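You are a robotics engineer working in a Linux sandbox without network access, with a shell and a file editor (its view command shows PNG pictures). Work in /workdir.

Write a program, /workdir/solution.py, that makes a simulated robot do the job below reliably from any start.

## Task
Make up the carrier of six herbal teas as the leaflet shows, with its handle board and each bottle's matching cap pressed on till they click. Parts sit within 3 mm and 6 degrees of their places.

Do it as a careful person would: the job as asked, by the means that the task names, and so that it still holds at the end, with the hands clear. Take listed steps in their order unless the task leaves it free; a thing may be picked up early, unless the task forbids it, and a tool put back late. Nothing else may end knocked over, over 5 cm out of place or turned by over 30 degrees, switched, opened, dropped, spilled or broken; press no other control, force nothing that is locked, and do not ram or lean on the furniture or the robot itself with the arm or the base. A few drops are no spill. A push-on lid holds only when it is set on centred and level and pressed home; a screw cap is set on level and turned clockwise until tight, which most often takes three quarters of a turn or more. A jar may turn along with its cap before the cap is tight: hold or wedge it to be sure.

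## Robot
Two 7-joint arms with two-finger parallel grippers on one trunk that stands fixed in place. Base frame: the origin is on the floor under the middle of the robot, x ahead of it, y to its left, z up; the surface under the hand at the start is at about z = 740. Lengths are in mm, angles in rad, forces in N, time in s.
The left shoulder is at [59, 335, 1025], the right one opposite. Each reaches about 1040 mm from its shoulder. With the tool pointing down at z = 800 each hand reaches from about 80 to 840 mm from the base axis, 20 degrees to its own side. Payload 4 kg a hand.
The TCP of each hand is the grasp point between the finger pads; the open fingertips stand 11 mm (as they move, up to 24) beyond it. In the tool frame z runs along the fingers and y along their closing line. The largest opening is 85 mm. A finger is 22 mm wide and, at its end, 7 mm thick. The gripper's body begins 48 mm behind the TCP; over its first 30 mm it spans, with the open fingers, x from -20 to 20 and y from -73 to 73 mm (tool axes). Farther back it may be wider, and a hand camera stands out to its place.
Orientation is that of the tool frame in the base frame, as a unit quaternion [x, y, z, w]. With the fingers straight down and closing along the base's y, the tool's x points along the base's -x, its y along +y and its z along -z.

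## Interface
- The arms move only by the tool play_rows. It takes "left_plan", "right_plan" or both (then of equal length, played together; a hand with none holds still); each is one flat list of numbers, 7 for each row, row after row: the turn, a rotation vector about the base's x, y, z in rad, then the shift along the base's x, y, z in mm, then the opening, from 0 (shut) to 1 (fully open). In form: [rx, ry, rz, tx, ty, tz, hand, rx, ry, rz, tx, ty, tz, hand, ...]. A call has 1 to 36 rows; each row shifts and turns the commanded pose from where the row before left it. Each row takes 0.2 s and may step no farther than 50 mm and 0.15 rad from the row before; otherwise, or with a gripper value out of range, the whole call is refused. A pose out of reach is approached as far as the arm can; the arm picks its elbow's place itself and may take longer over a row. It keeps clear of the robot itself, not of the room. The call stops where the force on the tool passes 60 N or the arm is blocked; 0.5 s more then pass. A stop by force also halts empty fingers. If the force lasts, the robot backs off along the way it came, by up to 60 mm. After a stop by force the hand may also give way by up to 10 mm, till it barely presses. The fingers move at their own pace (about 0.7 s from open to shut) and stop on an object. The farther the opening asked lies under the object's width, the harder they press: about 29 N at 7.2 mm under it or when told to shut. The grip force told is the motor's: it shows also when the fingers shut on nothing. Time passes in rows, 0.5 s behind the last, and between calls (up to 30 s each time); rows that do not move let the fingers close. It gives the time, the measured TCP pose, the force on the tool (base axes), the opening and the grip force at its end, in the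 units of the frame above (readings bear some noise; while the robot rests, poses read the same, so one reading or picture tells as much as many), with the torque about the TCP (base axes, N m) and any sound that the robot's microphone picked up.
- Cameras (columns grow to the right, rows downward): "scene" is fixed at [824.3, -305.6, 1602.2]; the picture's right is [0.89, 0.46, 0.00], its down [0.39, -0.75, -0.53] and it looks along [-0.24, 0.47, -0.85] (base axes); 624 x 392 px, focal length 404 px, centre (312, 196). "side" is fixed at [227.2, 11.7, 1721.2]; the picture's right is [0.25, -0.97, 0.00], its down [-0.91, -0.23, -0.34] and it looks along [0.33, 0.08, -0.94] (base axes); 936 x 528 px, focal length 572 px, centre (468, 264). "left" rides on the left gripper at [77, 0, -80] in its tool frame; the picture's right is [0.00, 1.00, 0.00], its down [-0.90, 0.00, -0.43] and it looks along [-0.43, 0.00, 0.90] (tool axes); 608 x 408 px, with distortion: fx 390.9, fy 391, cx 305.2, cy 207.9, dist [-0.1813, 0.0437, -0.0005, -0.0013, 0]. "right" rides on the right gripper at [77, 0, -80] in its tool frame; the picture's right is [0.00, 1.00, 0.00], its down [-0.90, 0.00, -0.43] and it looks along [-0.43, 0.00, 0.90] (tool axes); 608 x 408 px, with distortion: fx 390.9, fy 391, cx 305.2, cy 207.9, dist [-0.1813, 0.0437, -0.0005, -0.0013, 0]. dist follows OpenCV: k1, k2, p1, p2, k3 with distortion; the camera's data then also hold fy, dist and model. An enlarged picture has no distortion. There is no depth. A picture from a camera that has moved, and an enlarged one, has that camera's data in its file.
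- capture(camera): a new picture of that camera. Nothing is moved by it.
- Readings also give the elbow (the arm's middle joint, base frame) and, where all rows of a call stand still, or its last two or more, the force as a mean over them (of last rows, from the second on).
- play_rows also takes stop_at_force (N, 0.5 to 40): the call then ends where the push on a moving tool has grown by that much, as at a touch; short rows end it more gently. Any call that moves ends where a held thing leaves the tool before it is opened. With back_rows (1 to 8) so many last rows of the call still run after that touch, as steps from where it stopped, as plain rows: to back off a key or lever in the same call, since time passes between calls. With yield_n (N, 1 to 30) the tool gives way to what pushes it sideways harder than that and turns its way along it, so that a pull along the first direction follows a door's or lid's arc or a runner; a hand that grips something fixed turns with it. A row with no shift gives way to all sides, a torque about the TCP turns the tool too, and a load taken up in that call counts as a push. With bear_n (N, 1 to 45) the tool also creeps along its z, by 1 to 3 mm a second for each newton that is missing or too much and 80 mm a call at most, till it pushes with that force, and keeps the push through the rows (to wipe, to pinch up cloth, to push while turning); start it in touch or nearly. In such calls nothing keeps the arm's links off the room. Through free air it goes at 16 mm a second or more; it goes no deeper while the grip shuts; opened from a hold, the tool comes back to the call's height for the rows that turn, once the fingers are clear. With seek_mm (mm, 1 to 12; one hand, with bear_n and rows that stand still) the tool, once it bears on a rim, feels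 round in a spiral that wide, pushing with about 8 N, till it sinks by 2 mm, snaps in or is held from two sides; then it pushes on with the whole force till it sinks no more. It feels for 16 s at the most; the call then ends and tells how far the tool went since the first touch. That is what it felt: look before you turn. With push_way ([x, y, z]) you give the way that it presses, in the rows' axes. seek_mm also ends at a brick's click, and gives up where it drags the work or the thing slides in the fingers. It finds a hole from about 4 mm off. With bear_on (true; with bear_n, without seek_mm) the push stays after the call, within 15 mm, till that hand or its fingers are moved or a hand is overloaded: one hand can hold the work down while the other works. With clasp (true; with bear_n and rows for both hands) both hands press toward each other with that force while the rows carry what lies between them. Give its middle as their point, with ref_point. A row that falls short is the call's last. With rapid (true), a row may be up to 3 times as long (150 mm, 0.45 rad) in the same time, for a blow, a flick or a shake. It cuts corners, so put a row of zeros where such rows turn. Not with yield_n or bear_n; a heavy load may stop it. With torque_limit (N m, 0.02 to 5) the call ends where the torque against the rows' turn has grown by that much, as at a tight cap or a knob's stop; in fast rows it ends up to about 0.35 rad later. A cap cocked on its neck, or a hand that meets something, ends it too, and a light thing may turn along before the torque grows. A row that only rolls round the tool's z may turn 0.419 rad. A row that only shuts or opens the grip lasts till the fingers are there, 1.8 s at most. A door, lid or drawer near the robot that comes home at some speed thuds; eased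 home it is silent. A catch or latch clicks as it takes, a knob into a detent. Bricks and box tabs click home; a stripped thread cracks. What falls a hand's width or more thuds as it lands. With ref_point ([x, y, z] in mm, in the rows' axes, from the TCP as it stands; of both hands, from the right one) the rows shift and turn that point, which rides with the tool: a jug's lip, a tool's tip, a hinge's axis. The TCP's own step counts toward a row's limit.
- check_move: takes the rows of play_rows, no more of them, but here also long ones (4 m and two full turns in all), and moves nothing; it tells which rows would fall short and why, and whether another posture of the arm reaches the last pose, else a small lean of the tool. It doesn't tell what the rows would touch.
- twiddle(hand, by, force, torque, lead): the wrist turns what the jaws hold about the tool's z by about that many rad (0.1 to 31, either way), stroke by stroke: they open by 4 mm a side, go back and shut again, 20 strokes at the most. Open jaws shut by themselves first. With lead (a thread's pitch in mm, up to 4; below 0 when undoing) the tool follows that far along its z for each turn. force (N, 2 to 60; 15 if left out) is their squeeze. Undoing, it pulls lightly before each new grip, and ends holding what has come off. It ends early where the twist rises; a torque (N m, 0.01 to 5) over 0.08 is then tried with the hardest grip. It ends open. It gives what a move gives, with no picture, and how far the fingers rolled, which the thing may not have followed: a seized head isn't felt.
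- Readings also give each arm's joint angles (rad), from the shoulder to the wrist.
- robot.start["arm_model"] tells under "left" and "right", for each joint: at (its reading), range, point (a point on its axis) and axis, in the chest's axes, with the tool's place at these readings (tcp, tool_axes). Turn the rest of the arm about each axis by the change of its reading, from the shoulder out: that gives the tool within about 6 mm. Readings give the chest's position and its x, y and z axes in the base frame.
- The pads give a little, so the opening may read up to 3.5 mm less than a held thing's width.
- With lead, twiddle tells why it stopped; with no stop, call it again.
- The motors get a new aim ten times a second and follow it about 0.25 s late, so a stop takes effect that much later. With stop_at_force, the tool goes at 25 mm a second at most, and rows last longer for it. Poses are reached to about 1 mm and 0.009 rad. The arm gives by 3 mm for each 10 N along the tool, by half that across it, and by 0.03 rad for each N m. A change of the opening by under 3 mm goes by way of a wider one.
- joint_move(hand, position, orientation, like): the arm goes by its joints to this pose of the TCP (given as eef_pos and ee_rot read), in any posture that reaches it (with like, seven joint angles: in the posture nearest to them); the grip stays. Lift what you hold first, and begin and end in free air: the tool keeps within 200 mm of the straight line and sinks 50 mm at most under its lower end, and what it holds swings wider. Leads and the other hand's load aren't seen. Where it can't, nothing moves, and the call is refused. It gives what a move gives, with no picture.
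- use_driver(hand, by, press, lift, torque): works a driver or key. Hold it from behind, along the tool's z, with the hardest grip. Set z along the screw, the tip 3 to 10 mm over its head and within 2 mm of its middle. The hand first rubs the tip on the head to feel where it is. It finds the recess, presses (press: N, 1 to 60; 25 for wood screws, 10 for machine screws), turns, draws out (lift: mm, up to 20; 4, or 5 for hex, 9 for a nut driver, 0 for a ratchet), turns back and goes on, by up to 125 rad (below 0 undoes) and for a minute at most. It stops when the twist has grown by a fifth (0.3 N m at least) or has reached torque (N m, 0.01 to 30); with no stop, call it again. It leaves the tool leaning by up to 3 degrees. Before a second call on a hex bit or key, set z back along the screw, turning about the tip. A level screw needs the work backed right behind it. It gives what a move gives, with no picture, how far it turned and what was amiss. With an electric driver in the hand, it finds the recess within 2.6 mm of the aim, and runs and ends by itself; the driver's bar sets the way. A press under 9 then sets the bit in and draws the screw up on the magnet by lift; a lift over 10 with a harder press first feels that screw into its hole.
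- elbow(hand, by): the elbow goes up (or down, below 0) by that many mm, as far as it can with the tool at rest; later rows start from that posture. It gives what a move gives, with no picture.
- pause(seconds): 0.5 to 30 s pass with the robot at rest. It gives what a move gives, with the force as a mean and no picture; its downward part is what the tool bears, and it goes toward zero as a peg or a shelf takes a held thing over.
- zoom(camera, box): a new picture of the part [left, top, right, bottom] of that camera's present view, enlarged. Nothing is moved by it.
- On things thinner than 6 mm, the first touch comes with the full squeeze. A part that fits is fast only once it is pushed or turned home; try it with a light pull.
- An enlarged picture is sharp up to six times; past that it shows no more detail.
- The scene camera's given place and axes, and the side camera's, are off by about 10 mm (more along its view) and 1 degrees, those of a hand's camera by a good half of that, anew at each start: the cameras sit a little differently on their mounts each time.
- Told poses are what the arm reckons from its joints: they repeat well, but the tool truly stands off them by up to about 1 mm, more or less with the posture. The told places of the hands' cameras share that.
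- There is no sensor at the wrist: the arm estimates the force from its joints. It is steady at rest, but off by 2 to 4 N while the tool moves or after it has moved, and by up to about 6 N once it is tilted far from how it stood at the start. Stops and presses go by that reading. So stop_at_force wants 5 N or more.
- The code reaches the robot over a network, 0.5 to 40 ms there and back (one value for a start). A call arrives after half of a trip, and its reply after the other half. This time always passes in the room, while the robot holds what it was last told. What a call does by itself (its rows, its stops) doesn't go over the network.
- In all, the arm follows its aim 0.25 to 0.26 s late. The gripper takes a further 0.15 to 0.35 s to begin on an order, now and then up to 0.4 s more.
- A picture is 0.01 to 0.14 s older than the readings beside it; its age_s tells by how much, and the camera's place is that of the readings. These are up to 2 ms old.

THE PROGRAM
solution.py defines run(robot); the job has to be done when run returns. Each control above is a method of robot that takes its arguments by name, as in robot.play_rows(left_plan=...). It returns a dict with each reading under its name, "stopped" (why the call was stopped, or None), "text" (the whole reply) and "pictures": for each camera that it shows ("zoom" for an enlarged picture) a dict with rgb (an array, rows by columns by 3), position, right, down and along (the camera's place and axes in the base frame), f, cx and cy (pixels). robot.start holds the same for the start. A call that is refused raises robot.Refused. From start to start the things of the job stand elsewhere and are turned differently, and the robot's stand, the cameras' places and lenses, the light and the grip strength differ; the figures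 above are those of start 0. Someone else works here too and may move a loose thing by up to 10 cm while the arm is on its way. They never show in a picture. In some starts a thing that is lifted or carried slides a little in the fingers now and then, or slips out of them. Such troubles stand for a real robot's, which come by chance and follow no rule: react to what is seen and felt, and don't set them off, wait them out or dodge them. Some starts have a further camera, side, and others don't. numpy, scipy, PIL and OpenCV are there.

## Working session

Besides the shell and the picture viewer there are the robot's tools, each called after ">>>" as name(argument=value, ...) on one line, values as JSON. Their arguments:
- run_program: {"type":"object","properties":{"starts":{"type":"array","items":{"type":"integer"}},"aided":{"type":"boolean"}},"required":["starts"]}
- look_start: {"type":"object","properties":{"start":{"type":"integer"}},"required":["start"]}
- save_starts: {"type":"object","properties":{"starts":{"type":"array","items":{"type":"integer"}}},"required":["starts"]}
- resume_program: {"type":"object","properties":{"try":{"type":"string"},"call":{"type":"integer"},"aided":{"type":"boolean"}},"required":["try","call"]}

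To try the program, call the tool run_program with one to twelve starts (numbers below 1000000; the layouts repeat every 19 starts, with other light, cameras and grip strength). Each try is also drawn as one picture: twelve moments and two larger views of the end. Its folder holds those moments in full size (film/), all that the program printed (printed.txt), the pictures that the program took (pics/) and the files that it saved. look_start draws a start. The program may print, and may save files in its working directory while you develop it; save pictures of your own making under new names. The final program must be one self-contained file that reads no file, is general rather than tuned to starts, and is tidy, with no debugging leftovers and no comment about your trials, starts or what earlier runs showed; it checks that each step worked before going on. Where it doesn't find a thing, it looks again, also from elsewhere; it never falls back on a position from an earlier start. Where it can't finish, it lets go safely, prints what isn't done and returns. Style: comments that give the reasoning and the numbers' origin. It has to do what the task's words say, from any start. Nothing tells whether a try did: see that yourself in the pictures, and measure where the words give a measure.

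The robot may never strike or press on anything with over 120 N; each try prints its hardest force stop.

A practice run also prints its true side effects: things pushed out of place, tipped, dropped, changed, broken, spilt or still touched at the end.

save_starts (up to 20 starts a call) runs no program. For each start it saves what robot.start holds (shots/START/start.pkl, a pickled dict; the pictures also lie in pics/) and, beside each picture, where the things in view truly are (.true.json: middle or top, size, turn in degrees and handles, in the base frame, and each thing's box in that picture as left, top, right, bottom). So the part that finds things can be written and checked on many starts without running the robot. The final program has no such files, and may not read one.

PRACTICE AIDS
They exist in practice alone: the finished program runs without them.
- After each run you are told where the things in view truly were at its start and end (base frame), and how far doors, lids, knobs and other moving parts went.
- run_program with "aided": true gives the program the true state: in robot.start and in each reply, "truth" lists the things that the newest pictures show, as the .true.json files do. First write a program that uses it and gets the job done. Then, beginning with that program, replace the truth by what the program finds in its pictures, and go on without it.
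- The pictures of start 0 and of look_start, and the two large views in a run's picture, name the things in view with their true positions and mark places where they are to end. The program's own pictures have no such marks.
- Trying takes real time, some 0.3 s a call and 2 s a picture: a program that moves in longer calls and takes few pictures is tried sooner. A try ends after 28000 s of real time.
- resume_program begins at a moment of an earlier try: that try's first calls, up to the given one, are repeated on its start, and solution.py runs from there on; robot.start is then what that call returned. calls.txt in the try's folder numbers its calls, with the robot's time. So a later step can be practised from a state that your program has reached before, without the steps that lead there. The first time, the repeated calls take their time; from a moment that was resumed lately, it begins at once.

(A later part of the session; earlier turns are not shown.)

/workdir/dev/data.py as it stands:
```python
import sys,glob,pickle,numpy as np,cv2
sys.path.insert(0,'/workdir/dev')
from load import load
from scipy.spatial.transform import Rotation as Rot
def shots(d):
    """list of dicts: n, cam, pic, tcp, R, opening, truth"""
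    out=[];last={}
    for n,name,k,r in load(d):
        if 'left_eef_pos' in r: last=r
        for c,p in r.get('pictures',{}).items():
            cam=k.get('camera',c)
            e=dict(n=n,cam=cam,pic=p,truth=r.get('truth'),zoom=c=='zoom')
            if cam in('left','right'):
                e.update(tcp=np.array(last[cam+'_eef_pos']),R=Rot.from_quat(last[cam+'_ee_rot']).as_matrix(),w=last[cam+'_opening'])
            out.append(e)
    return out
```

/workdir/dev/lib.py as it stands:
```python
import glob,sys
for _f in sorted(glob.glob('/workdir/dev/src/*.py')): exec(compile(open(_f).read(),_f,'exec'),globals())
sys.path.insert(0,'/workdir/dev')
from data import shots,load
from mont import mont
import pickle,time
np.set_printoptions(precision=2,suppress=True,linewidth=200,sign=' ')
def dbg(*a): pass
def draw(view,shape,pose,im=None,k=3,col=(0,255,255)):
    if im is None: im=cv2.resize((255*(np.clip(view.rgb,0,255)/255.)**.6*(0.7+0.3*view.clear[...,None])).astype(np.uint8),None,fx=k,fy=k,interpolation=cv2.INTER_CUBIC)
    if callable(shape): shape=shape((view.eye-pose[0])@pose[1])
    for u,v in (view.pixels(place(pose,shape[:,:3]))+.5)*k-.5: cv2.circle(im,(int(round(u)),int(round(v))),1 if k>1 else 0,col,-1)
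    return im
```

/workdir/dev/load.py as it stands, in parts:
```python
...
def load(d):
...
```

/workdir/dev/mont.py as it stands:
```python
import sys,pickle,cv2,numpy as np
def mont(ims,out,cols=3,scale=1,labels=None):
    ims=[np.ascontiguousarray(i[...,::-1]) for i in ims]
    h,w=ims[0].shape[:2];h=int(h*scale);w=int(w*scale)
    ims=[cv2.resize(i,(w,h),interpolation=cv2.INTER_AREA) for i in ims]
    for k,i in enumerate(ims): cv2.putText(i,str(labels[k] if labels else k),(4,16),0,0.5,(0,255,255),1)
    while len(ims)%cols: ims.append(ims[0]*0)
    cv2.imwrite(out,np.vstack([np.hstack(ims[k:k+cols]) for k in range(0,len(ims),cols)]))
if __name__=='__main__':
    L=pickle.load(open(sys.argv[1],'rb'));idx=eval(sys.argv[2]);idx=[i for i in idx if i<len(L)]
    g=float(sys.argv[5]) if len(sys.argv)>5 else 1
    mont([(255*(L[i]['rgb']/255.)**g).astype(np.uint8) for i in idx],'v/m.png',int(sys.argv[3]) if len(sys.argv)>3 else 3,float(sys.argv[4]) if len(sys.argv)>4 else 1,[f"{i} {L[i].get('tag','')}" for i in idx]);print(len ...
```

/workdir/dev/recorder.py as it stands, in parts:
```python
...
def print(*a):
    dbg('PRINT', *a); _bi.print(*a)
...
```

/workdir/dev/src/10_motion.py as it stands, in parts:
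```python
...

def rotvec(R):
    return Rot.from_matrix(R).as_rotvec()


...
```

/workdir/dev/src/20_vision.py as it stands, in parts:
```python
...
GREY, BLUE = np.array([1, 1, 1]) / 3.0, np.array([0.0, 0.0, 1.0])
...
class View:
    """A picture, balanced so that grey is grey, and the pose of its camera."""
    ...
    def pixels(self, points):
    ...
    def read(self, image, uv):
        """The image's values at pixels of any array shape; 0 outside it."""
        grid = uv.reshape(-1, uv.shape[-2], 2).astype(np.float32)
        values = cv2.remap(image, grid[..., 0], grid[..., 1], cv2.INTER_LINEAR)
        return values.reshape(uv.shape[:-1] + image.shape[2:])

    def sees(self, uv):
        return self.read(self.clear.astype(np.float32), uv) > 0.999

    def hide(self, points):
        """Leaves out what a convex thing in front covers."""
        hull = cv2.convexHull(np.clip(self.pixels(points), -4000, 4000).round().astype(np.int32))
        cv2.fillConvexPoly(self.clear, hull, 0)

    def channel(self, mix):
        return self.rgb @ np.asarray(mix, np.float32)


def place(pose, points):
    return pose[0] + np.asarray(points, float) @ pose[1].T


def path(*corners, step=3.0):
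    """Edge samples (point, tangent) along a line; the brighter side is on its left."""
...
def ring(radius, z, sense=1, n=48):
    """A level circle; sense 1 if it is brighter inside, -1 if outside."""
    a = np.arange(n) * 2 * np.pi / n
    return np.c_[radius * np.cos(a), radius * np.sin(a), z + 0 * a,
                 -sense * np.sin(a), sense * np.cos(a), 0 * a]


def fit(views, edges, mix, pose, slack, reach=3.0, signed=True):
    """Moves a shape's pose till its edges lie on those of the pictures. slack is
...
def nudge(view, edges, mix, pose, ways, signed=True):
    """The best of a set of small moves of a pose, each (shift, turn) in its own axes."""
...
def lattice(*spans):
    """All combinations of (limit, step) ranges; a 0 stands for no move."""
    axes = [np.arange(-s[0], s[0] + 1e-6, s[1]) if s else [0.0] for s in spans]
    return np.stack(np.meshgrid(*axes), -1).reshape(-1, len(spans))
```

View /workdir/v/m.png

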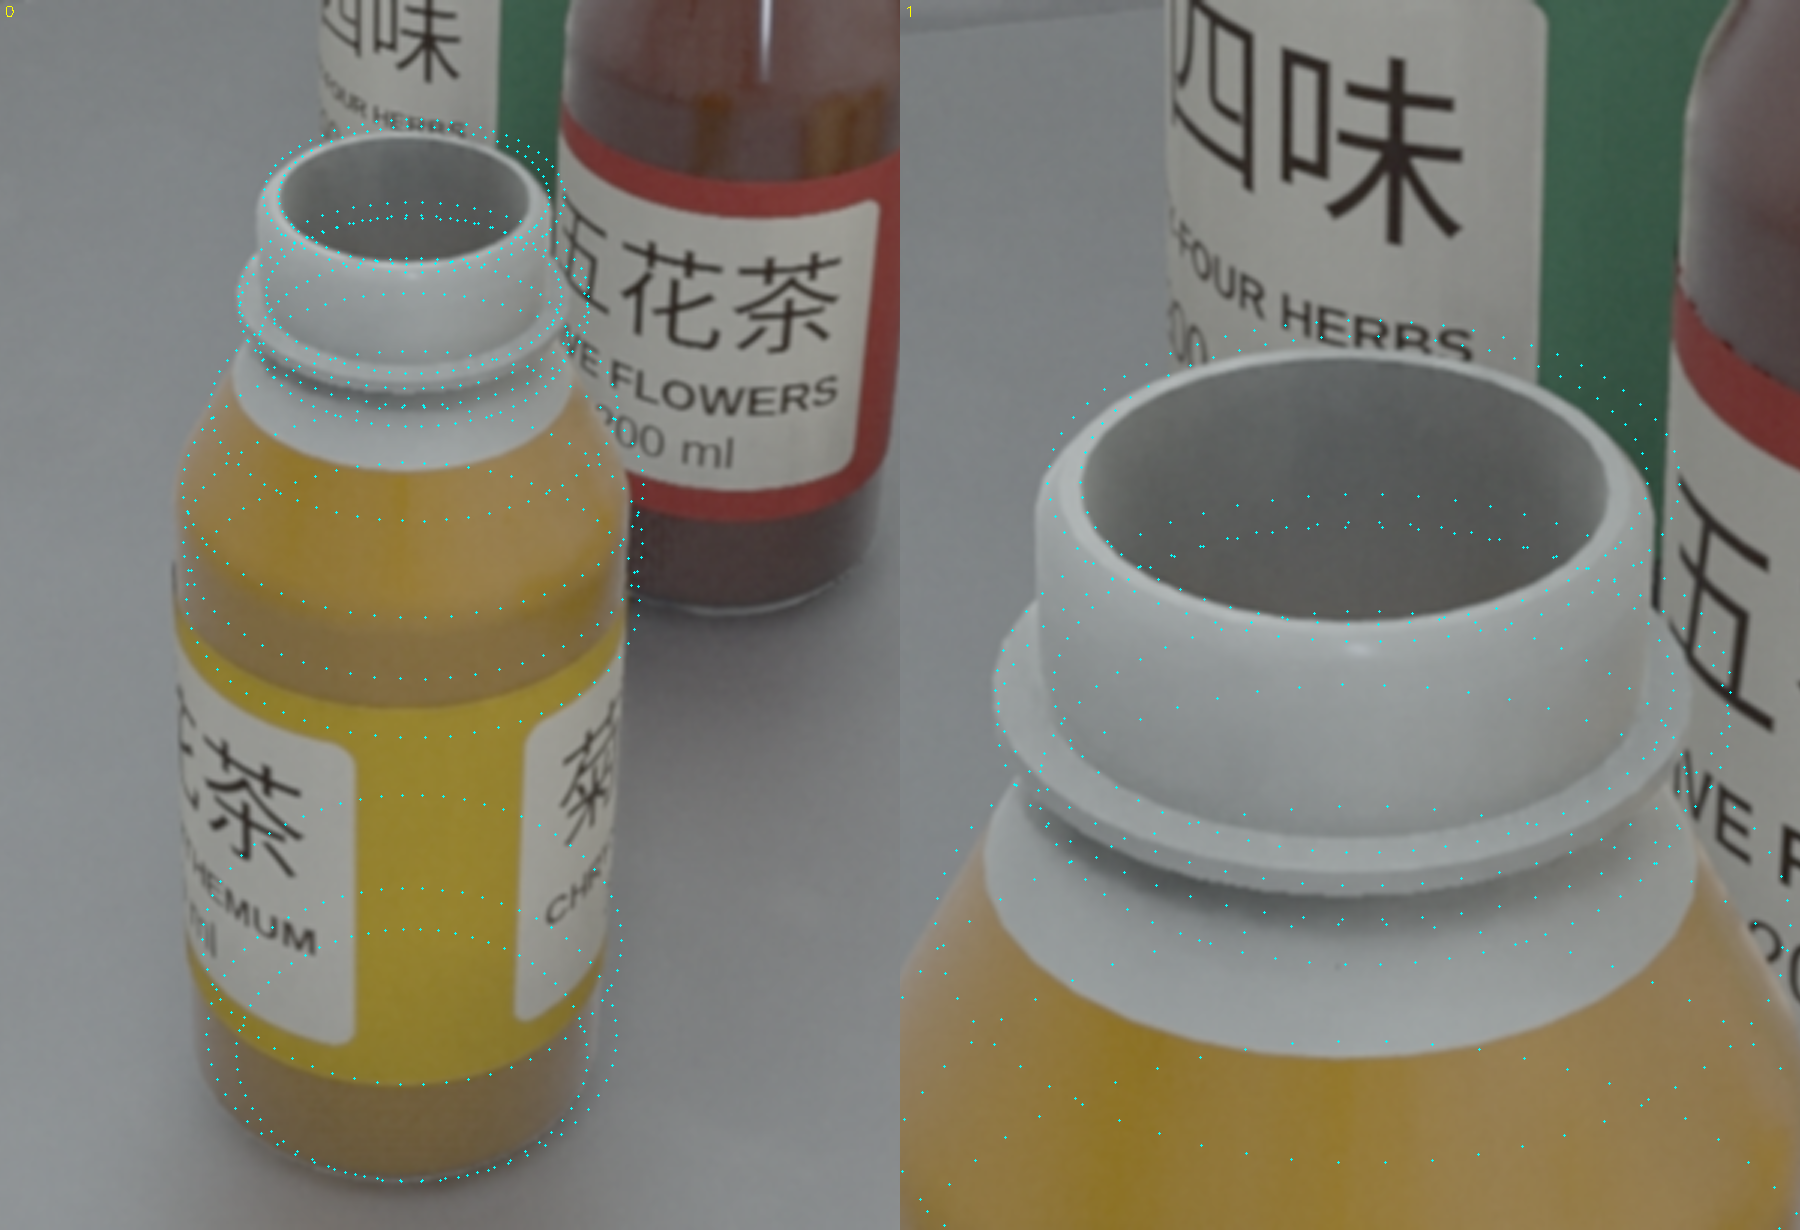

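```bash
cd /workdir && cat >> dev/src/20_vision.py <<'E'


def search(views, edges, mix, z, middle, half, yaws=(0.0,), count=12):
    """Seeks a flat shape that lies level at height z, within half (x, y) of a middle.
    All pictures are laid on that plane, where only what lies in it coincides.
    Gives (score, pose), best first."""
    step, rim = 1.5, int(np.linalg.norm(edges[:, :2], axis=1).max() / 1.5) + 2
    x, y = (m + step * np.arange(-int(h / step) - rim, int(h / step) + rim + 1)
            for m, h in zip(middle[:2], np.broadcast_to(half, 2)))
    grid = np.stack([*np.meshgrid(x, y, indexing='ij'), np.full((len(x), len(y)), z)], -1)
    slope, seen = np.zeros(grid.shape[:2] + (2,), np.float32), np.zeros(grid.shape[:2], np.float32)
    for view in views:
        uv = view.pixels(grid)
        flat = cv2.GaussianBlur(view.read(view.channel(mix), uv), (0, 0), 0.8)
        rise = np.stack(np.gradient(flat), -1)
        valid = cv2.erode(view.sees(uv).astype(np.uint8), np.ones((5, 5), np.uint8))
        slope += valid[..., None] * rise / (np.linalg.norm(rise, axis=2, keepdims=True) + 2.5)
        seen += valid
    slope /= np.maximum(seen, 1)[..., None]
    best, best_yaw = np.zeros(seen.shape), np.zeros(seen.shape)
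    for yaw in yaws:
        at, along = (edges[:, k:k + 3] @ spin(yaw).T for k in (0, 3))
        stamp = np.zeros((2 * rim + 1, 2 * rim + 1, 3), np.float32)
        np.add.at(stamp, tuple((at[:, :2] / step).round().astype(int).T + rim),
                  np.c_[-along[:, 1], along[:, 0], np.ones(len(at))] / len(at))
        score = sum(cv2.filter2D(slope[..., k], -1, stamp[..., k]) for k in (0, 1))
        score /= np.maximum(0.7, cv2.filter2D(np.minimum(seen, 1), -1, stamp[..., 2]))
        best_yaw[score > best], best = yaw, np.maximum(best, score)
    best, found = best[rim:-rim, rim:-rim], []
    while len(found) < count and best.max() > 0.1:
        i, j = np.unravel_index(np.argmax(best), best.shape)
        found.append((best[i, j], (grid[i + rim, j + rim], spin(best_yaw[i + rim, j + rim]))))
        cv2.circle(best, (int(j), int(i)), 16, 0, -1)
    return found
E
python - <<'E'
import re
p='/workdir/dev/src/10_motion.py';s=open(p).read()
s=s.replace('''def rotvec(R):''','''def spin(yaw):
    return Rot.from_euler('z', yaw, degrees=True).as_matrix()


def rotvec(R):''')
open(p,'w').write(s)
E
cat > dev/src/30_cam.py <<'E'


# The hand camera's place and axes in the tool frame, as the robot's data sheet has them.
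LENS = np.array([77.0, 0.0, -80.0]), np.array([[0, 1, 0], [-0.9026, 0, -0.4305], [-0.4305, 0, 0.9026]]).T


def tip(opening):
    """How far the fingertips stand beyond the TCP: they swing on links 57 mm long."""
    return 10.8 + np.sqrt(57.15 ** 2 - (opening / 2 - 5) ** 2) - 43.04


def pad_edges(opening):
    """The edges of the two black pads (22 x 38 mm) and of their light backing."""
    y, z = opening / 2 + 0.46, tip(opening)
    one = np.vstack([path((10.7, y + 1.5, z - 5), (10.7, y + 1.5, z - 36), step=1),
                     path((10.7, y + 6.65, z - 36), (10.7, y + 6.65, z - 14), step=1),
                     path((10.7, y + 3, z - 37.76), (10.7, y + 6, z - 37.76), step=0.5),
                     path((-6.5, y, z), (6.5, y, z), step=1),
                     path((-11.4, y, z - 36), (-11.4, y, z - 6), step=1)])
    return np.vstack([one, one * [1, -1, 1, -1, 1, -1]])


def finger_hulls(opening):
    y, z = opening / 2, tip(opening)
    pad = [(x, b, c) for x in (-12, 12) for b, c in ((y - 0.5, z), (y + 8, z), (y + 14, z - 15),
                                                     (y + 14, z - 40), (y - 0.5, z - 40))]
    link = [(x, b, c) for x in (-14, 16) for b, c in ((y + 6, z - 38), (y + 20, z - 34), (y + 30, z - 40),
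                                                      (y / 2 + 56, -48), (y / 2 + 56, -60), (y / 2 + 4, -60))]
    return [np.array(hull) * [1, side, 1] for hull in (pad, link) for side in (1, -1)]
E
cat > dev/off.py <<'E'
from lib import *
def tcp_of(v):
    R=v.axes@LENS[1].T;return (v.eye-R@LENS[0],R)
def calib(pics,white):
    V=[View(p,white) for p in pics]
    for v in V: v.eye,v.axes=LENS
    F=pad_edges(85.1);p=nudge(V[0],F[::5],GREY,(np.zeros(3),np.eye(3)),lattice((15,1.5),(15,1.5),(24,3),0,0,0))
    p,q=fit(V,F,GREY,p,[5,5,5,.02,.02,.02],3)
    return (p[1].T@(LENS[0]-p[0]),p[1].T@LENS[1]),q
def views(d,verbose=False):
    S=shots(d);out={}
    for cam,ns in(('left',(13,15,17,21)),('right',(2,4,6))):
        V=[s for s in S if s['cam']==cam];white=np.mean([View(s['pic']).white for s in V[:3]],0)
        lens,q=calib([s['pic'] for s in V if s['n'] in ns],white)
        if verbose:
            x=pickle.load(open('/workdir/dev/cal_true.pkl','rb'))[1][d,cam];print(d,cam,'%.2f'%q,lens[0]-x[:3],np.degrees(rotvec(lens[1]@LENS[1].T)-x[3:]),white)
        for s in V:
            v=View(s['pic'],white);v.tcp=t=tcp_of(v);v.eye,v.axes=place(t,lens[0]),t[1]@lens[1]
            for h in finger_hulls(s['w']): v.hide(place(t,h))
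            out[s['n'] or cam]=v
    return out,S[0]['truth']
if __name__=='__main__':
    for d in sorted(glob.glob('runs/008_*')): V,T=views(d,True)
    mont([draw(V[n],ring(1,0),V[n].tcp,k=1)*(.5+.5*V[n].clear[...,None]) for n in(21,28,39)],'v/m.png',3,1)
E
PYTHONPATH=dev python dev/off.py
```

```text
Traceback (most recent call last):
  File "/workdir/dev/off.py", line 1, in <module>
    from lib import *
  File "/workdir/dev/lib.py", line 2, in <module>
    for _f in sorted(glob.glob('/workdir/dev/src/*.py')): exec(compile(open(_f).read(),_f,'exec'),globals())
                                                          ~~~~^^^^^^^^^^^^^^^^^^^^^^^^^^^^^^^^^^^^^^^^^^^^^^
  File "/workdir/dev/src/00_head.py", line 2, in <module>
    import cv2
ModuleNotFoundError: No module named 'cv2'
```

View /workdir/v/m.png

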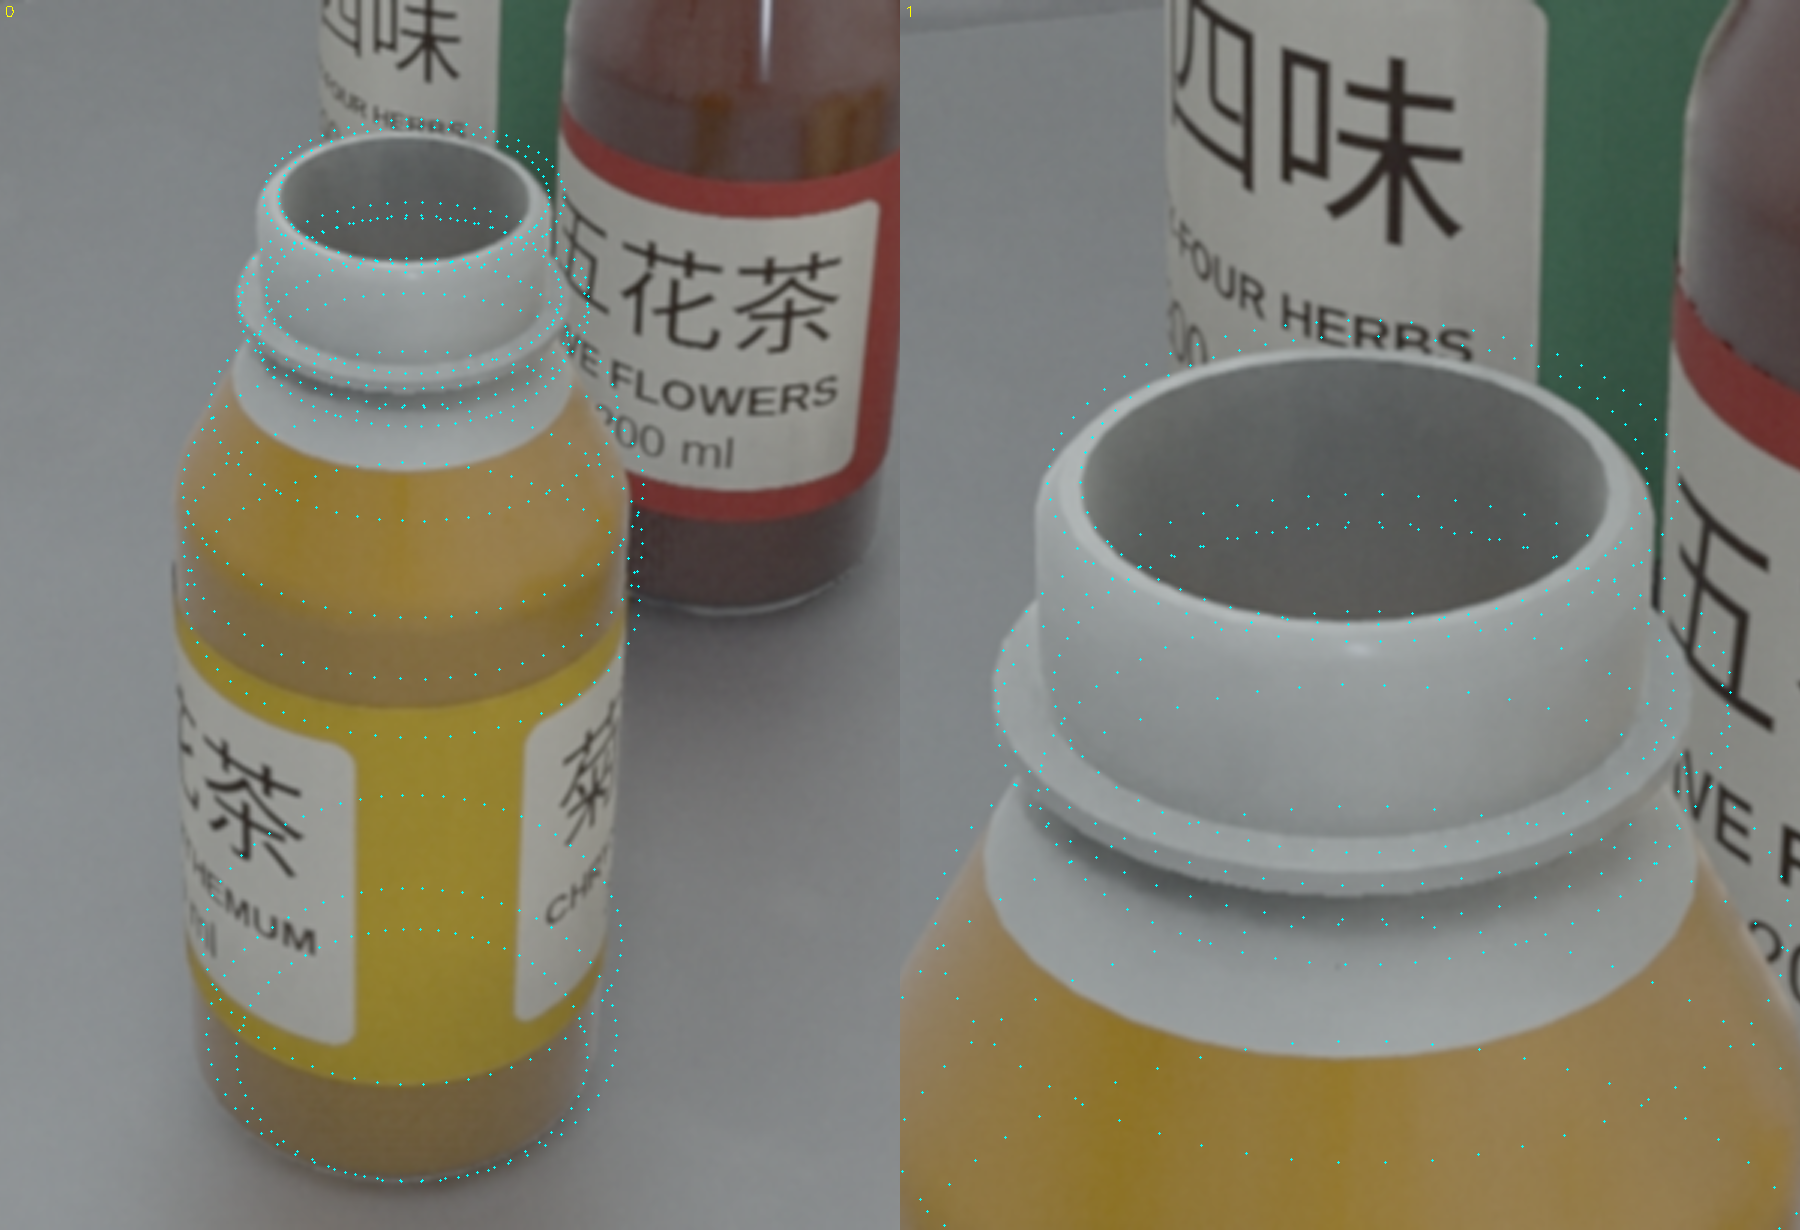

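```bash
cd /workdir && python dev/off.py
```

```text
runs/008_start22 left 0.98 [-0.13  0.2   0.13] [ 0.06  0.01  0.07] [ 0.97  1.    1.02]
runs/008_start22 right 1.00 [-0.13  0.42  0.07] [ 0.12  0.04  0.16] [ 0.98  1.    1.02]
runs/008_start23 left 1.00 [ 0.    0.13  0.19] [ 0.03 -0.07  0.05] [ 0.97  1.01  1.02]
runs/008_start23 right 1.00 [-0.11  0.12  0.14] [ 0.03  0.    0.04] [ 0.95  1.02  1.03]
runs/008_start25 left 0.99 [-0.    0.03 -0.17] [ 0.02  0.05 -0.  ] [ 1.01  1.02  0.97]
runs/008_start25 right 1.00 [ 0.05  0.06 -0.1 ] [ 0.03 -0.    0.02] [ 1.01  1.    0.98]
runs/008_start27 left 1.00 [ 0.06  0.27  0.24] [ 0.07 -0.12  0.09] [ 0.95  1.    1.05]
runs/008_start27 right 1.00 [-0.2   0.05  0.05] [ 0.03  0.07  0.01] [ 0.92  1.    1.08]
runs/008_start28 left 1.00 [-0.04  0.    0.17] [-0.   -0.05  0.  ] [ 0.97  1.01  1.02]
runs/008_start28 right 1.00 [-0.09  0.1   0.11] [ 0.04  0.01  0.04] [ 0.98  1.    1.02]
runs/008_start29 left 0.99 [-0.03  0.05 -0.  ] [ 0.02  0.02  0.02] [ 0.99  1.01  1.  ]
runs/008_start29 right 1.00 [-0.05  0.09 -0.02] [ 0.04  0.02  0.03] [ 0.98  1.01  1.01]
runs/008_start30 left 1.00 [-0.14 -0.19  0.27] [-0.05 -0.03 -0.07] [ 0.99  1.01  1.  ]
runs/008_start30 right 1.00 [-0.24  0.11  0.2 ] [ 0.04  0.05  0.04] [ 0.99  1.01  1.  ]
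runs/008_start33 left 0.99 [ 0.46  0.24  0.37] [ 0.08 -0.34  0.07] [ 0.93  1.    1.07]
runs/008_start33 right 1.00 [-0.01 -0.01  0.01] [ 0.01 -0.01 -0.01] [ 0.95  0.99  1.06]
runs/008_start35 left 1.00 [-0.07  0.   -0.28] [ 0.01  0.11  0.  ] [ 0.93  1.01  1.06]
runs/008_start35 right 1.00 [-0.21  0.19 -0.35] [ 0.06  0.21  0.07] [ 0.88  1.02  1.1 ]
runs/008_start36 left 1.00 [-0.04  0.28  0.07] [ 0.09 -0.02  0.1 ] [ 0.94  1.02  1.03]
runs/008_start36 right 1.00 [-0.06  0.14 -0.03] [ 0.03  0.03  0.05] [ 0.96  1.01  1.04][ WARN:0@8.007] global loadsave.cpp:1063 imwrite_ Unsupported depth image for selected encoder is fallbacked to CV_8U.
```

```bash
cd /workdir && cat > dev/t_det.py <<'E'
from off import *
MIX={'yellow':[.6,.4,-1],'red':[1,-.5,-.5],'green':[-1,1,0]}
def frame(hx,hy,z,sense=1,step=3,trim=0):
    c=[(hx,-hy,z),(hx,hy,z),(-hx,hy,z),(-hx,-hy,z),(hx,-hy,z)]
    return path(*c[::sense],step=step)
RIM=np.vstack([frame(95.5,65.5,0),frame(87.5,57.5,0,-1)])
DIV=np.vstack([path((6,2.5,0),(6,-2.5,0),step=1.2),path((6,-2.5,0),(56.5,-2.5,0)),path((56.5,-2.5,0),(56.5,2.5,0),step=1.2),path((56.5,2.5,0),(6,2.5,0))]);DIV=np.vstack([DIV,DIV*[-1,-1,1,-1,-1,1]])
HT=frame(44,2.5,0)
def show(name,found,T,key,k):
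    G=[np.array(t['centre'][:2]) for t in T if key in t['name']]
    print('  ',name,' '.join('%.2f%s'%(s,'(%.0f)'%min(np.linalg.norm(p[0][:2]-g) for g in G) if min(np.linalg.norm(p[0][:2]-g) for g in G)<12 else '@%d,%d'%tuple(p[0][:2])) for s,p in found[:k]))
for d in sorted(glob.glob('runs/008_*')):
    V,T=views(d);S=[V[n] for n in(13,15,17,19,21)];print(d);t0=time.time()
    show('bottle',search(S,ring(13.5,0,-1),BLUE,864,(600,150),(280,350)),T,'tea',8)
    for c in MIX: show(c,search(S,ring(19,0),MIX[c],755,(600,50),(280,400)),T,c+' bottle cap',4)
    show('carrier',search(S,RIM,WOOD,802,(600,100),(200,250),np.arange(0,180,1.5)),T,'carrier',2)
    show('div',search(S,DIV,WOOD,810,(700,-80),(150,150),np.arange(-30,30,2)),T,'divider',4)
    show('handle',search(S,HT,WOOD,914,(700,-80),(150,150),np.arange(-30,30,2)),T,'handle',3)
    print('   t',time.time()-t0)
E
python dev/t_det.py
```

```text
runs/008_start22
   bottle 0.93@435,-52 0.92@454,-100 0.92(1) 0.90(1) 0.89(0) 0.89(1) 0.89(1) 0.89@510,-145
   yellow 0.92(1) 0.91(2) 0.84@546,-22 0.83@409,-49
   red 0.89@466,60 0.89@436,-115 0.89(1) 0.89(1)
   green 0.87@799,-305 0.79(2) 0.78(2) 0.28@430,-79
   carrier 0.78(0) 0.42@664,91
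   div 0.78(0) 0.76(1) 0.47@724,-35 0.45@775,-35
   handle 0.81(4) 0.71@727,-114 0.61@736,-84
   t 4.893170356750488
runs/008_start23
   bottle 0.94@504,-79 0.90@469,-151 0.90(2) 0.88@483,18 0.87(1) 0.86(0) 0.85(2) 0.82(2)
   yellow 0.91(0) 0.90(1) 0.81@505,-89 0.76@573,-28
   red 0.88@457,-190 0.87@475,47 0.87(1) 0.84(1)
   green 0.84@799,-305 0.75(1) 0.75(2) 0.22@849,335
   carrier 0.74(1) 0.41@627,151
   div 0.75(0) 0.74(1) 0.45@775,-35 0.43@724,-35
   handle 0.79(1) 0.65@728,-114 0.63@776,-114
   t 6.326844930648804
runs/008_start25
   bottle 0.93@511,-100 0.92@441,-48 0.91(2) 0.89(1) 0.89(1) 0.89@441,60 0.88(0) 0.87(1)
   yellow 0.92(1) 0.91(0) 0.84@547,26 0.84@517,-115
   red 0.89@648,-38 0.89(1) 0.89(0) 0.88@420,-43
   green 0.87@799,-305 0.77(1) 0.66(0) 0.26@675,-62
   carrier 0.76(1) 0.42@681,86
   div 0.77(0) 0.75(1) 0.46@775,-35 0.44@775,-74
   handle 0.81(5) 0.70@728,-114 0.60@779,-114
   t 6.400148391723633
runs/008_start27
   bottle 0.93@445,-67 0.93@493,-55 0.92(2) 0.90(1) 0.89@445,-1 0.89(2) 0.88(2) 0.86@456,45
   yellow 0.92(2) 0.91(2) 0.83@424,20 0.82@438,86
   red 0.89@648,-68 0.88(2) 0.88@424,-71 0.88(1)
   green 0.86@798,-304 0.75(2) 0.74(1) 0.31@673,-92
   carrier 0.78(1) 0.42@616,95
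   div 0.78(2) 0.77(1) 0.47@773,-33 0.45@722,-33
   handle 0.82(1) 0.71@725,-113 0.64@773,-113
   t 6.507381200790405
runs/008_start28
   bottle 0.92@457,-37 0.90@454,-144 0.90@522,-34 0.89@516,-135 0.89(1) 0.85(0) 0.85(1) 0.82(2)
   yellow 0.90(2) 0.90(1) 0.82@439,-26 0.81@531,-22
   red 0.87@433,-176 0.87(1) 0.87(0) 0.87@631,-38
   green 0.83@799,-305 0.72(2) 0.72(1) 0.30@732,440
   carrier 0.73(0) 0.38@658,145
   div 0.74(0) 0.69(1) 0.43@775,-35 0.42@724,-35
   handle 0.78(1) 0.66@725,-114 0.62@773,-114
   t 6.164923906326294
runs/008_start29
   bottle 0.91@516,-48 0.91@514,-129 0.90(2) 0.90(1) 0.88(1) 0.87(2) 0.87@507,4 0.79(0)
   yellow 0.90(1) 0.90(0) 0.82@513,30 0.81@592,18
   red 0.88(1) 0.88@523,-155 0.87(1) 0.87@597,-40
   green 0.84@798,-304 0.71(1) 0.47(1) 0.26@613,-10
   carrier 0.75(0) 0.41@699,79
   div 0.76(0) 0.74(1) 0.44@775,-35 0.43@724,-35
   handle 0.81(4) 0.70@727,-114 0.60@734,-84
   t 4.784710884094238
runs/008_start30
   bottle 0.95@484,-72 0.92@466,-7 0.92@451,-136 0.90(2) 0.90@444,43 0.89(0) 0.89(2) 0.88(2)
   yellow 0.93(1) 0.91(0) 0.86@453,12 0.84@421,86
   red 0.90@430,-167 0.90(2) 0.89(1) 0.88@607,-43
   green 0.86@798,-305 0.76(0) 0.75(2) 0.28@715,305
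   carrier 0.78(0) 0.43@681,79
   div 0.77(1) 0.77(1) 0.47@773,-35 0.44@722,-35
   handle 0.82(1) 0.69@725,-114 0.64@773,-114
   t 4.87470269203186
runs/008_start33
   bottle 0.94@498,-73 0.92@435,-43 0.90@436,-100 0.89(3) 0.88(3) 0.88(3) 0.86(4) 0.84(4)
   yellow 0.92(3) 0.92(3) 0.84@412,-38 0.79@499,-79
   red 0.89@414,-118 0.89(2) 0.89@568,77 0.87(2)
   green 0.84@798,-304 0.78(2) 0.76(2) 0.23@774,77
   carrier 0.78(3) 0.43@684,83
   div 0.77(3) 0.77(3) 0.47@772,-33 0.45@721,-33
   handle 0.82(1) 0.69@724,-113 0.63@772,-113
   t 4.773117542266846
runs/008_start35
   bottle 0.94@514,-81 0.93@483,-141 0.92@487,-33 0.91@420,-25 0.90(1) 0.90@489,18 0.89(1) 0.89(1)
   yellow 0.91(0) 0.91(1) 0.83@385,-14 0.82@520,-91
   red 0.89@475,-178 0.89@483,47 0.88(1) 0.88(1)
   green 0.87@799,-305 0.76(1) 0.46(0) 0.23@496,288
   carrier 0.79(1) 0.42@613,148
   div 0.79(0) 0.77(1) 0.47@775,-35 0.45@724,-35
   handle 0.82(5) 0.72@730,-113 0.62@779,-114
   t 4.995262145996094
runs/008_start36
   bottle 0.93(1) 0.93@484,-100 0.92(1) 0.92@426,-52 0.91@505,-163 0.90@475,-12 0.88(0) 0.86(0)
   yellow 0.91(1) 0.91(1) 0.84@465,11 0.83@396,-47
   red 0.89(1) 0.89@508,-202 0.88@481,80 0.88(0)
   green 0.83@799,-304 0.74(2) 0.74(0) 0.26@486,42
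   carrier 0.78(0) 0.42@612,134
   div 0.75(0) 0.75(1) 0.45@773,-33 0.44@725,-33
   handle 0.80(5) 0.70@728,-114 0.60@734,-84
   t 5.617685556411743
```

```bash
cd /workdir && cat > dev/t_dim.py <<'E'
from off import *
MIX={'yellow':[.6,.4,-1],'red':[1,-.5,-.5],'green':[-1,1,0]}
from collections import defaultdict
rad=defaultdict(list);col=defaultdict(list);acc=defaultdict(float)
rs=np.arange(14,28,.25);zs=np.arange(-4,126,.5);a=np.radians(np.arange(-70,71,5))
for d in sorted(glob.glob('runs/008_*')):
    V,T=views(d)
    for n,v in V.items():
        for t in T:
            c=t['name'].split()[0]
            if 'cap' in t['name']: z=755;r0=19;sg=1;mix=MIX[c]
            elif 'tea' in t['name']: z=864;r0=13.5;sg=-1;mix=BLUE
            else: continue
            P=np.array(t['centre'][:2]+[z],float);E=ring(r0,0,sg)
            if not v.sees(v.pixels(P+E[:,:3]*1.3)).all(): continue
            p=nudge(v,E,mix,(P,np.eye(3)),lattice((4,1),(4,1),0,0,0,0));p,q=fit([v],E,mix,p,[5,5,40,0,0,0],2)
            if q<.85: continue
            k=(z-v.eye[2])/(p[0][2]-v.eye[2]);P=v.eye+(p[0]-v.eye)*k
            rad['cap' if z==755 else 'mouth',np.linalg.norm(P-v.eye)<260].append(r0*k)
            if z==755:
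                px=v.read(v.rgb,v.pixels(P+np.vstack([ring(r,0)[:,:3] for r in(4,8,12)])));col['cap',c].append(np.median(px,0))
            else:
                b=np.arctan2(*(v.eye-P)[1::-1])
                def band(r,z): return v.read(v.rgb,v.pixels(P+np.stack([r*np.cos(a+b),r*np.sin(a+b),0*a+z-124],-1)))
                col['shoulder',c].append(np.median(np.vstack([band(21,98),band(22.5,95)]),0))
                if np.hypot(*(v.eye-P)[:2])>.3*(v.eye[2]-800):
                    col['label',c].append(np.median(np.vstack([band(25.3,73.5),band(25.3,22.5)]),0))
                R,Z,A=np.meshgrid(rs,zs,a+b,indexing='ij');im=v.channel(BLUE)
                g=v.read(im,v.pixels(P+np.stack([R*np.cos(A),R*np.sin(A),Z-124],-1)))
                gg=g[:-2,2:]-g[2:,:-2];acc['b']=acc['b']+(gg/(np.abs(gg)+8)).mean(2)
                g=v.read(v.rgb,v.pixels(P+np.stack([R*np.cos(A),R*np.sin(A),Z-124],-1)));gg=np.linalg.norm(g[:-2,2:]-g[2:,:-2],axis=-1);acc['u']=acc['u']+(gg/(gg+8)).mean(2)
for k,x in rad.items(): print(k,len(x),np.median(x),np.std(x))
for k,x in sorted(col.items()):
    x=np.array(x);hsv=cv2.cvtColor(x[None].astype(np.float32),cv2.COLOR_RGB2HSV)[0];hsv[:,0]=(hsv[:,0]+90)%360-90
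    print(k,len(x),'hue',np.percentile(hsv[:,0],[0,5,50,95,100]).round(),'sat',np.percentile(hsv[:,1],[0,5,50,95,100]),'val',np.percentile(hsv[:,2],[0,50,100]).round())
for key in 'bu':
    A=acc[key];m=(cv2.dilate(A,np.ones((11,7)))==A)
    print(key,[(float(rs[i+1]),float(zs[j+1]),round(float(A[i,j]/A.max()),2)) for i,j in sorted(zip(*np.nonzero(m)),key=lambda ij:-A[ij])[:10]])
E
python dev/t_dim.py
```

```text
('mouth', np.True_) 41 13.069865538196838 0.05641554249717207
('mouth', np.False_) 155 12.968614000161045 0.09499783396128961
('cap', np.False_) 386 18.88417802923651 0.11388628823965402
('cap', np.True_) 43 18.93980154123939 0.05048470956550766
('cap', 'green') 148 hue [ 128.  133.  139.  144.  150.] sat [ 0.18  0.21  0.28  0.39  0.41] val [  69.  111.  187.]
('cap', 'red') 138 hue [-2. -1.  2.  3.  3.] sat [ 0.38  0.42  0.58  0.68  0.71] val [  86.  153.  210.]
('cap', 'yellow') 143 hue [ 39.  39.  42.  43.  47.] sat [ 0.48  0.52  0.66  0.79  0.82] val [ 103.  185.  250.]
('label', 'green') 43 hue [  61.   80.  115.  137.  138.] sat [ 0.08  0.08  0.17  0.32  0.34] val [ 31.  53.  81.]
('label', 'red') 47 hue [  3.   4.   9.  19.  22.] sat [ 0.21  0.24  0.4   0.61  0.66] val [ 39.  61.  89.]
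('label', 'yellow') 30 hue [ 34.  34.  38.  42.  43.] sat [ 0.32  0.35  0.5   0.66  0.7 ] val [  51.   86.  131.]
('shoulder', 'green') 77 hue [-11.  -5.  18.  30. 243.] sat [ 0.02  0.06  0.19  0.41  0.48] val [ 17.  28.  42.]
('shoulder', 'red') 61 hue [  6.   9.  13.  18.  19.] sat [ 0.36  0.39  0.57  0.68  0.76] val [ 30.  46.  64.]
('shoulder', 'yellow') 58 hue [ 32.  33.  36.  37.  40.] sat [ 0.61  0.64  0.75  0.81  0.85] val [  61.   93.  145.]
b [(18.5, 101.5, 1.0), (14.75, 122.0, 0.62), (19.5, 115.0, 0.48), (18.5, 125.0, 0.31), (23.5, 19.0, 0.23), (14.25, 1.5, 0.06), (24.25, 39.0, 0.04), (27.5, 67.5, -0.02), (26.25, 64.0, -0.03), (14.25, 26.5, -0.03)]
u [(18.5, 101.5, 1.0), (14.25, 125.0, 0.85), (25.75, 70.5, 0.77), (14.75, 122.0, 0.75), (25.5, 4.5, 0.75), (25.25, 87.0, 0.71), (26.25, 26.0, 0.71), (19.0, 114.5, 0.66), (15.5, 113.0, 0.62), (26.25, 44.0, 0.59)]
```

```bash
cd /workdir
cat > /tmp/a.py <<'E'
import sys;sys.path.insert(0,'dev')
from off import *
for k in range(19):
    s=pickle.load(open(f'shots/{k}/start.pkl','rb'))
    import json
    T=json.load(open(glob.glob(f'shots/{k}/**/*scene.true.json',recursive=True)[0]));T=T if isinstance(T,list) else T['things']
    D=lambda n:sorted(int(np.hypot(t['centre'][0]-60,t['centre'][1]-335)) for t in T if n in t['name'])
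    c=[t for t in T if 'carrier' in t['name']][0]
    B=np.array([t['centre'][:2] for t in T if 'tea' in t['name']]);C=np.array([t['centre'][:2] for t in T if 'cap' in t['name']])
    from scipy.spatial.distance import pdist
    print(k,c['centre'][:2],c['yaw'],'caps',[D(c+' bottle cap') for c in('yellow','red','green')],'bot',[D(c+' tea') for c in('yellow','red','green')],'ymax',B[:,1].max(),'gap',int(pdist(B).min()),int(pdist(C).min()),np.round(s['arm_model']['left']['joints'][1]['point']) if k==0 and 'joints' in s['arm_model']['left'] else '',s['chest position'])
print(s['arm_model']['left'])
ims=[]
for d in sorted(glob.glob('runs/008_*')):
    V,T=views(d)
    y,x=np.meshgrid(np.arange(540,-440,-2.),np.arange(900,300,-2.));G=np.stack([x,y,0*x+740],-1)
    acc=0;cnt=0
    for n in(13,15,17,19,21,4,6):
        v=V[n];uv=v.pixels(G);ok=v.sees(uv)[...,None];acc=acc+ok*v.read(v.rgb,uv);cnt=cnt+ok
    im=(255*(acc/np.maximum(cnt,1)/255)**.6).astype(np.uint8)
    for yy in(500,480):cv2.line(im,((540-yy)//2,0),((540-yy)//2,20),(255,0,0))
    for xx in(800,820,840):cv2.line(im,(200,(900-xx)//2),(215,(900-xx)//2),(255,0,0))
    ims.append(im)
mont(ims,'v/m.png',4,1)
E
python /tmp/a.py
```

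```text
0 [632.0, 126.0] -95.0 caps [[532, 633], [582, 633], [706, 777]] bot [[411, 682], [463, 661], [447, 570]] ymax 405.0 gap 86 61  [0.1, 0.1, 1024.8]
1 [700.0, 107.0] -82.0 caps [[591, 686], [427, 646], [554, 785]] bot [[510, 663], [563, 693], [406, 606]] ymax 420.0 gap 89 79  [0.1, 0.0, 1024.8]
2 [650.0, 115.0] -83.0 caps [[635, 654], [492, 531], [555, 716]] bot [[430, 695], [585, 661], [416, 497]] ymax 410.0 gap 74 68  [-0.0, -0.2, 1024.9]
3 [671.0, 121.0] -102.0 caps [[491, 587], [520, 603], [687, 707]] bot [[418, 744], [550, 650], [480, 501]] ymax 375.0 gap 84 71  [-0.1, 0.1, 1024.9]
4 [631.0, 123.0] -82.0 caps [[505, 658], [614, 628], [715, 735]] bot [[413, 669], [589, 644], [391, 512]] ymax 429.0 gap 90 67  [-0.2, 0.1, 1024.7]
5 [609.0, 114.0] -101.0 caps [[503, 585], [521, 658], [592, 722]] bot [[388, 734], [582, 692], [440, 554]] ymax 423.0 gap 120 73  [0.1, 0.0, 1024.8]
6 [685.0, 117.0] -98.0 caps [[521, 696], [577, 641], [731, 822]] bot [[406, 668], [575, 664], [410, 497]] ymax 420.0 gap 97 91  [-0.0, 0.1, 1024.8]
7 [697.0, 129.0] -83.0 caps [[517, 647], [486, 580], [683, 755]] bot [[396, 678], [575, 655], [390, 513]] ymax 425.0 gap 88 97  [0.0, 0.2, 1024.8]
8 [619.0, 126.0] -93.0 caps [[548, 715], [453, 482], [583, 700]] bot [[436, 688], [582, 723], [455, 650]] ymax 408.0 gap 98 67  [0.0, -0.1, 1024.9]
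9 [654.0, 121.0] -102.0 caps [[634, 682], [524, 591], [680, 718]] bot [[476, 669], [563, 653], [388, 557]] ymax 415.0 gap 81 85  [-0.1, 0.1, 1024.8]
10 [698.0, 109.0] -88.0 caps [[654, 674], [546, 620], [599, 809]] bot [[405, 682], [556, 680], [379, 499]] ymax 386.0 gap 94 58  [-0.0, 0.2, 1024.8]
11 [678.0, 111.0] -84.0 caps [[625, 665], [438, 508], [588, 789]] bot [[489, 686], [607, 658], [517, 575]] ymax 407.0 gap 80 79  [0.1, -0.1, 1024.7]
12 [617.0, 123.0] -96.0 caps [[514, 553], [608, 640], [730, 779]] bot [[391, 665], [565, 690], [442, 599]] ymax 395.0 gap 91 65  [0.1, -0.0, 1024.8]
13 [681.0, 136.0] -97.0 caps [[545, 590], [515, 607], [639, 685]] bot [[403, 654], [550, 657], [479, 509]] ymax 401.0 gap 84 64  [-0.1, -0.1, 1024.8]
14 [685.0, 113.0] -87.0 caps [[572, 577], [514, 606], [702, 778]] bot [[383, 663], [560, 650], [458, 511]] ymax 412.0 gap 86 81  [0.2, -0.1, 1025.0]
15 [673.0, 135.0] -95.0 caps [[566, 596], [476, 616], [679, 691]] bot [[491, 701], [569, 666], [429, 591]] ymax 389.0 gap 80 67  [-0.1, 0.1, 1024.7]
16 [616.0, 120.0] -84.0 caps [[510, 659], [477, 627], [554, 816]] bot [[479, 677], [572, 733], [451, 614]] ymax 386.0 gap 93 73  [0.1, -0.0, 1025.0]
17 [614.0, 106.0] -87.0 caps [[493, 700], [509, 520], [613, 671]] bot [[426, 686], [600, 676], [340, 564]] ymax 405.0 gap 90 70  [0.0, 0.1, 1024.8]
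18 [654.0, 122.0] -100.0 caps [[491, 521], [627, 647], [599, 796]] bot [[451, 653], [557, 660], [411, 559]] ymax 389.0 gap 87 73  [-0.0, 0.0, 1024.7]
{'at': [-0.13387, 0.30823, -0.38223, 1.56713, 0.11816, 1.28962, 2.87613], 'range': [[-3.05433, 3.05433], [-2.19911, 2.19911], [-3.05433, 3.05433], [0.03491, 2.53073], [-3.05433, 3.05433], [-2.04204, 2.04204], [-3.05433, 3.05433]], 'point': [[60.0, 330.0, -128.4], [59.3, 335.3, 0.0], [121.7, 350.2, 200.5], [183.5, 352.5, 401.6], [375.3, 293.9, 344.4], [473.4, 267.1, 315.0], [473.3, 267.0, 147.5]], 'axis': [[0.0, 0.0, -1.0], [-0.1335, 0.991, 0.0], [0.3007, 0.0405, 0.9529], [0.2284, 0.967, -0.1132], [0.9271, -0.2515, -0.278], [0.2619, 0.9651, 0.0001], [-0.0005, 0.0002, -1.0]], 'slides': [False, False, False, False, False, False, False], 'tcp': [473.2, 267.0, 5.5], 'tool_axes': [[-1.0, -0.0005, 0.0005], [-0.0005, 1.0, 0.0002], [-0.0005, 0.0002, -1.0]]}
```

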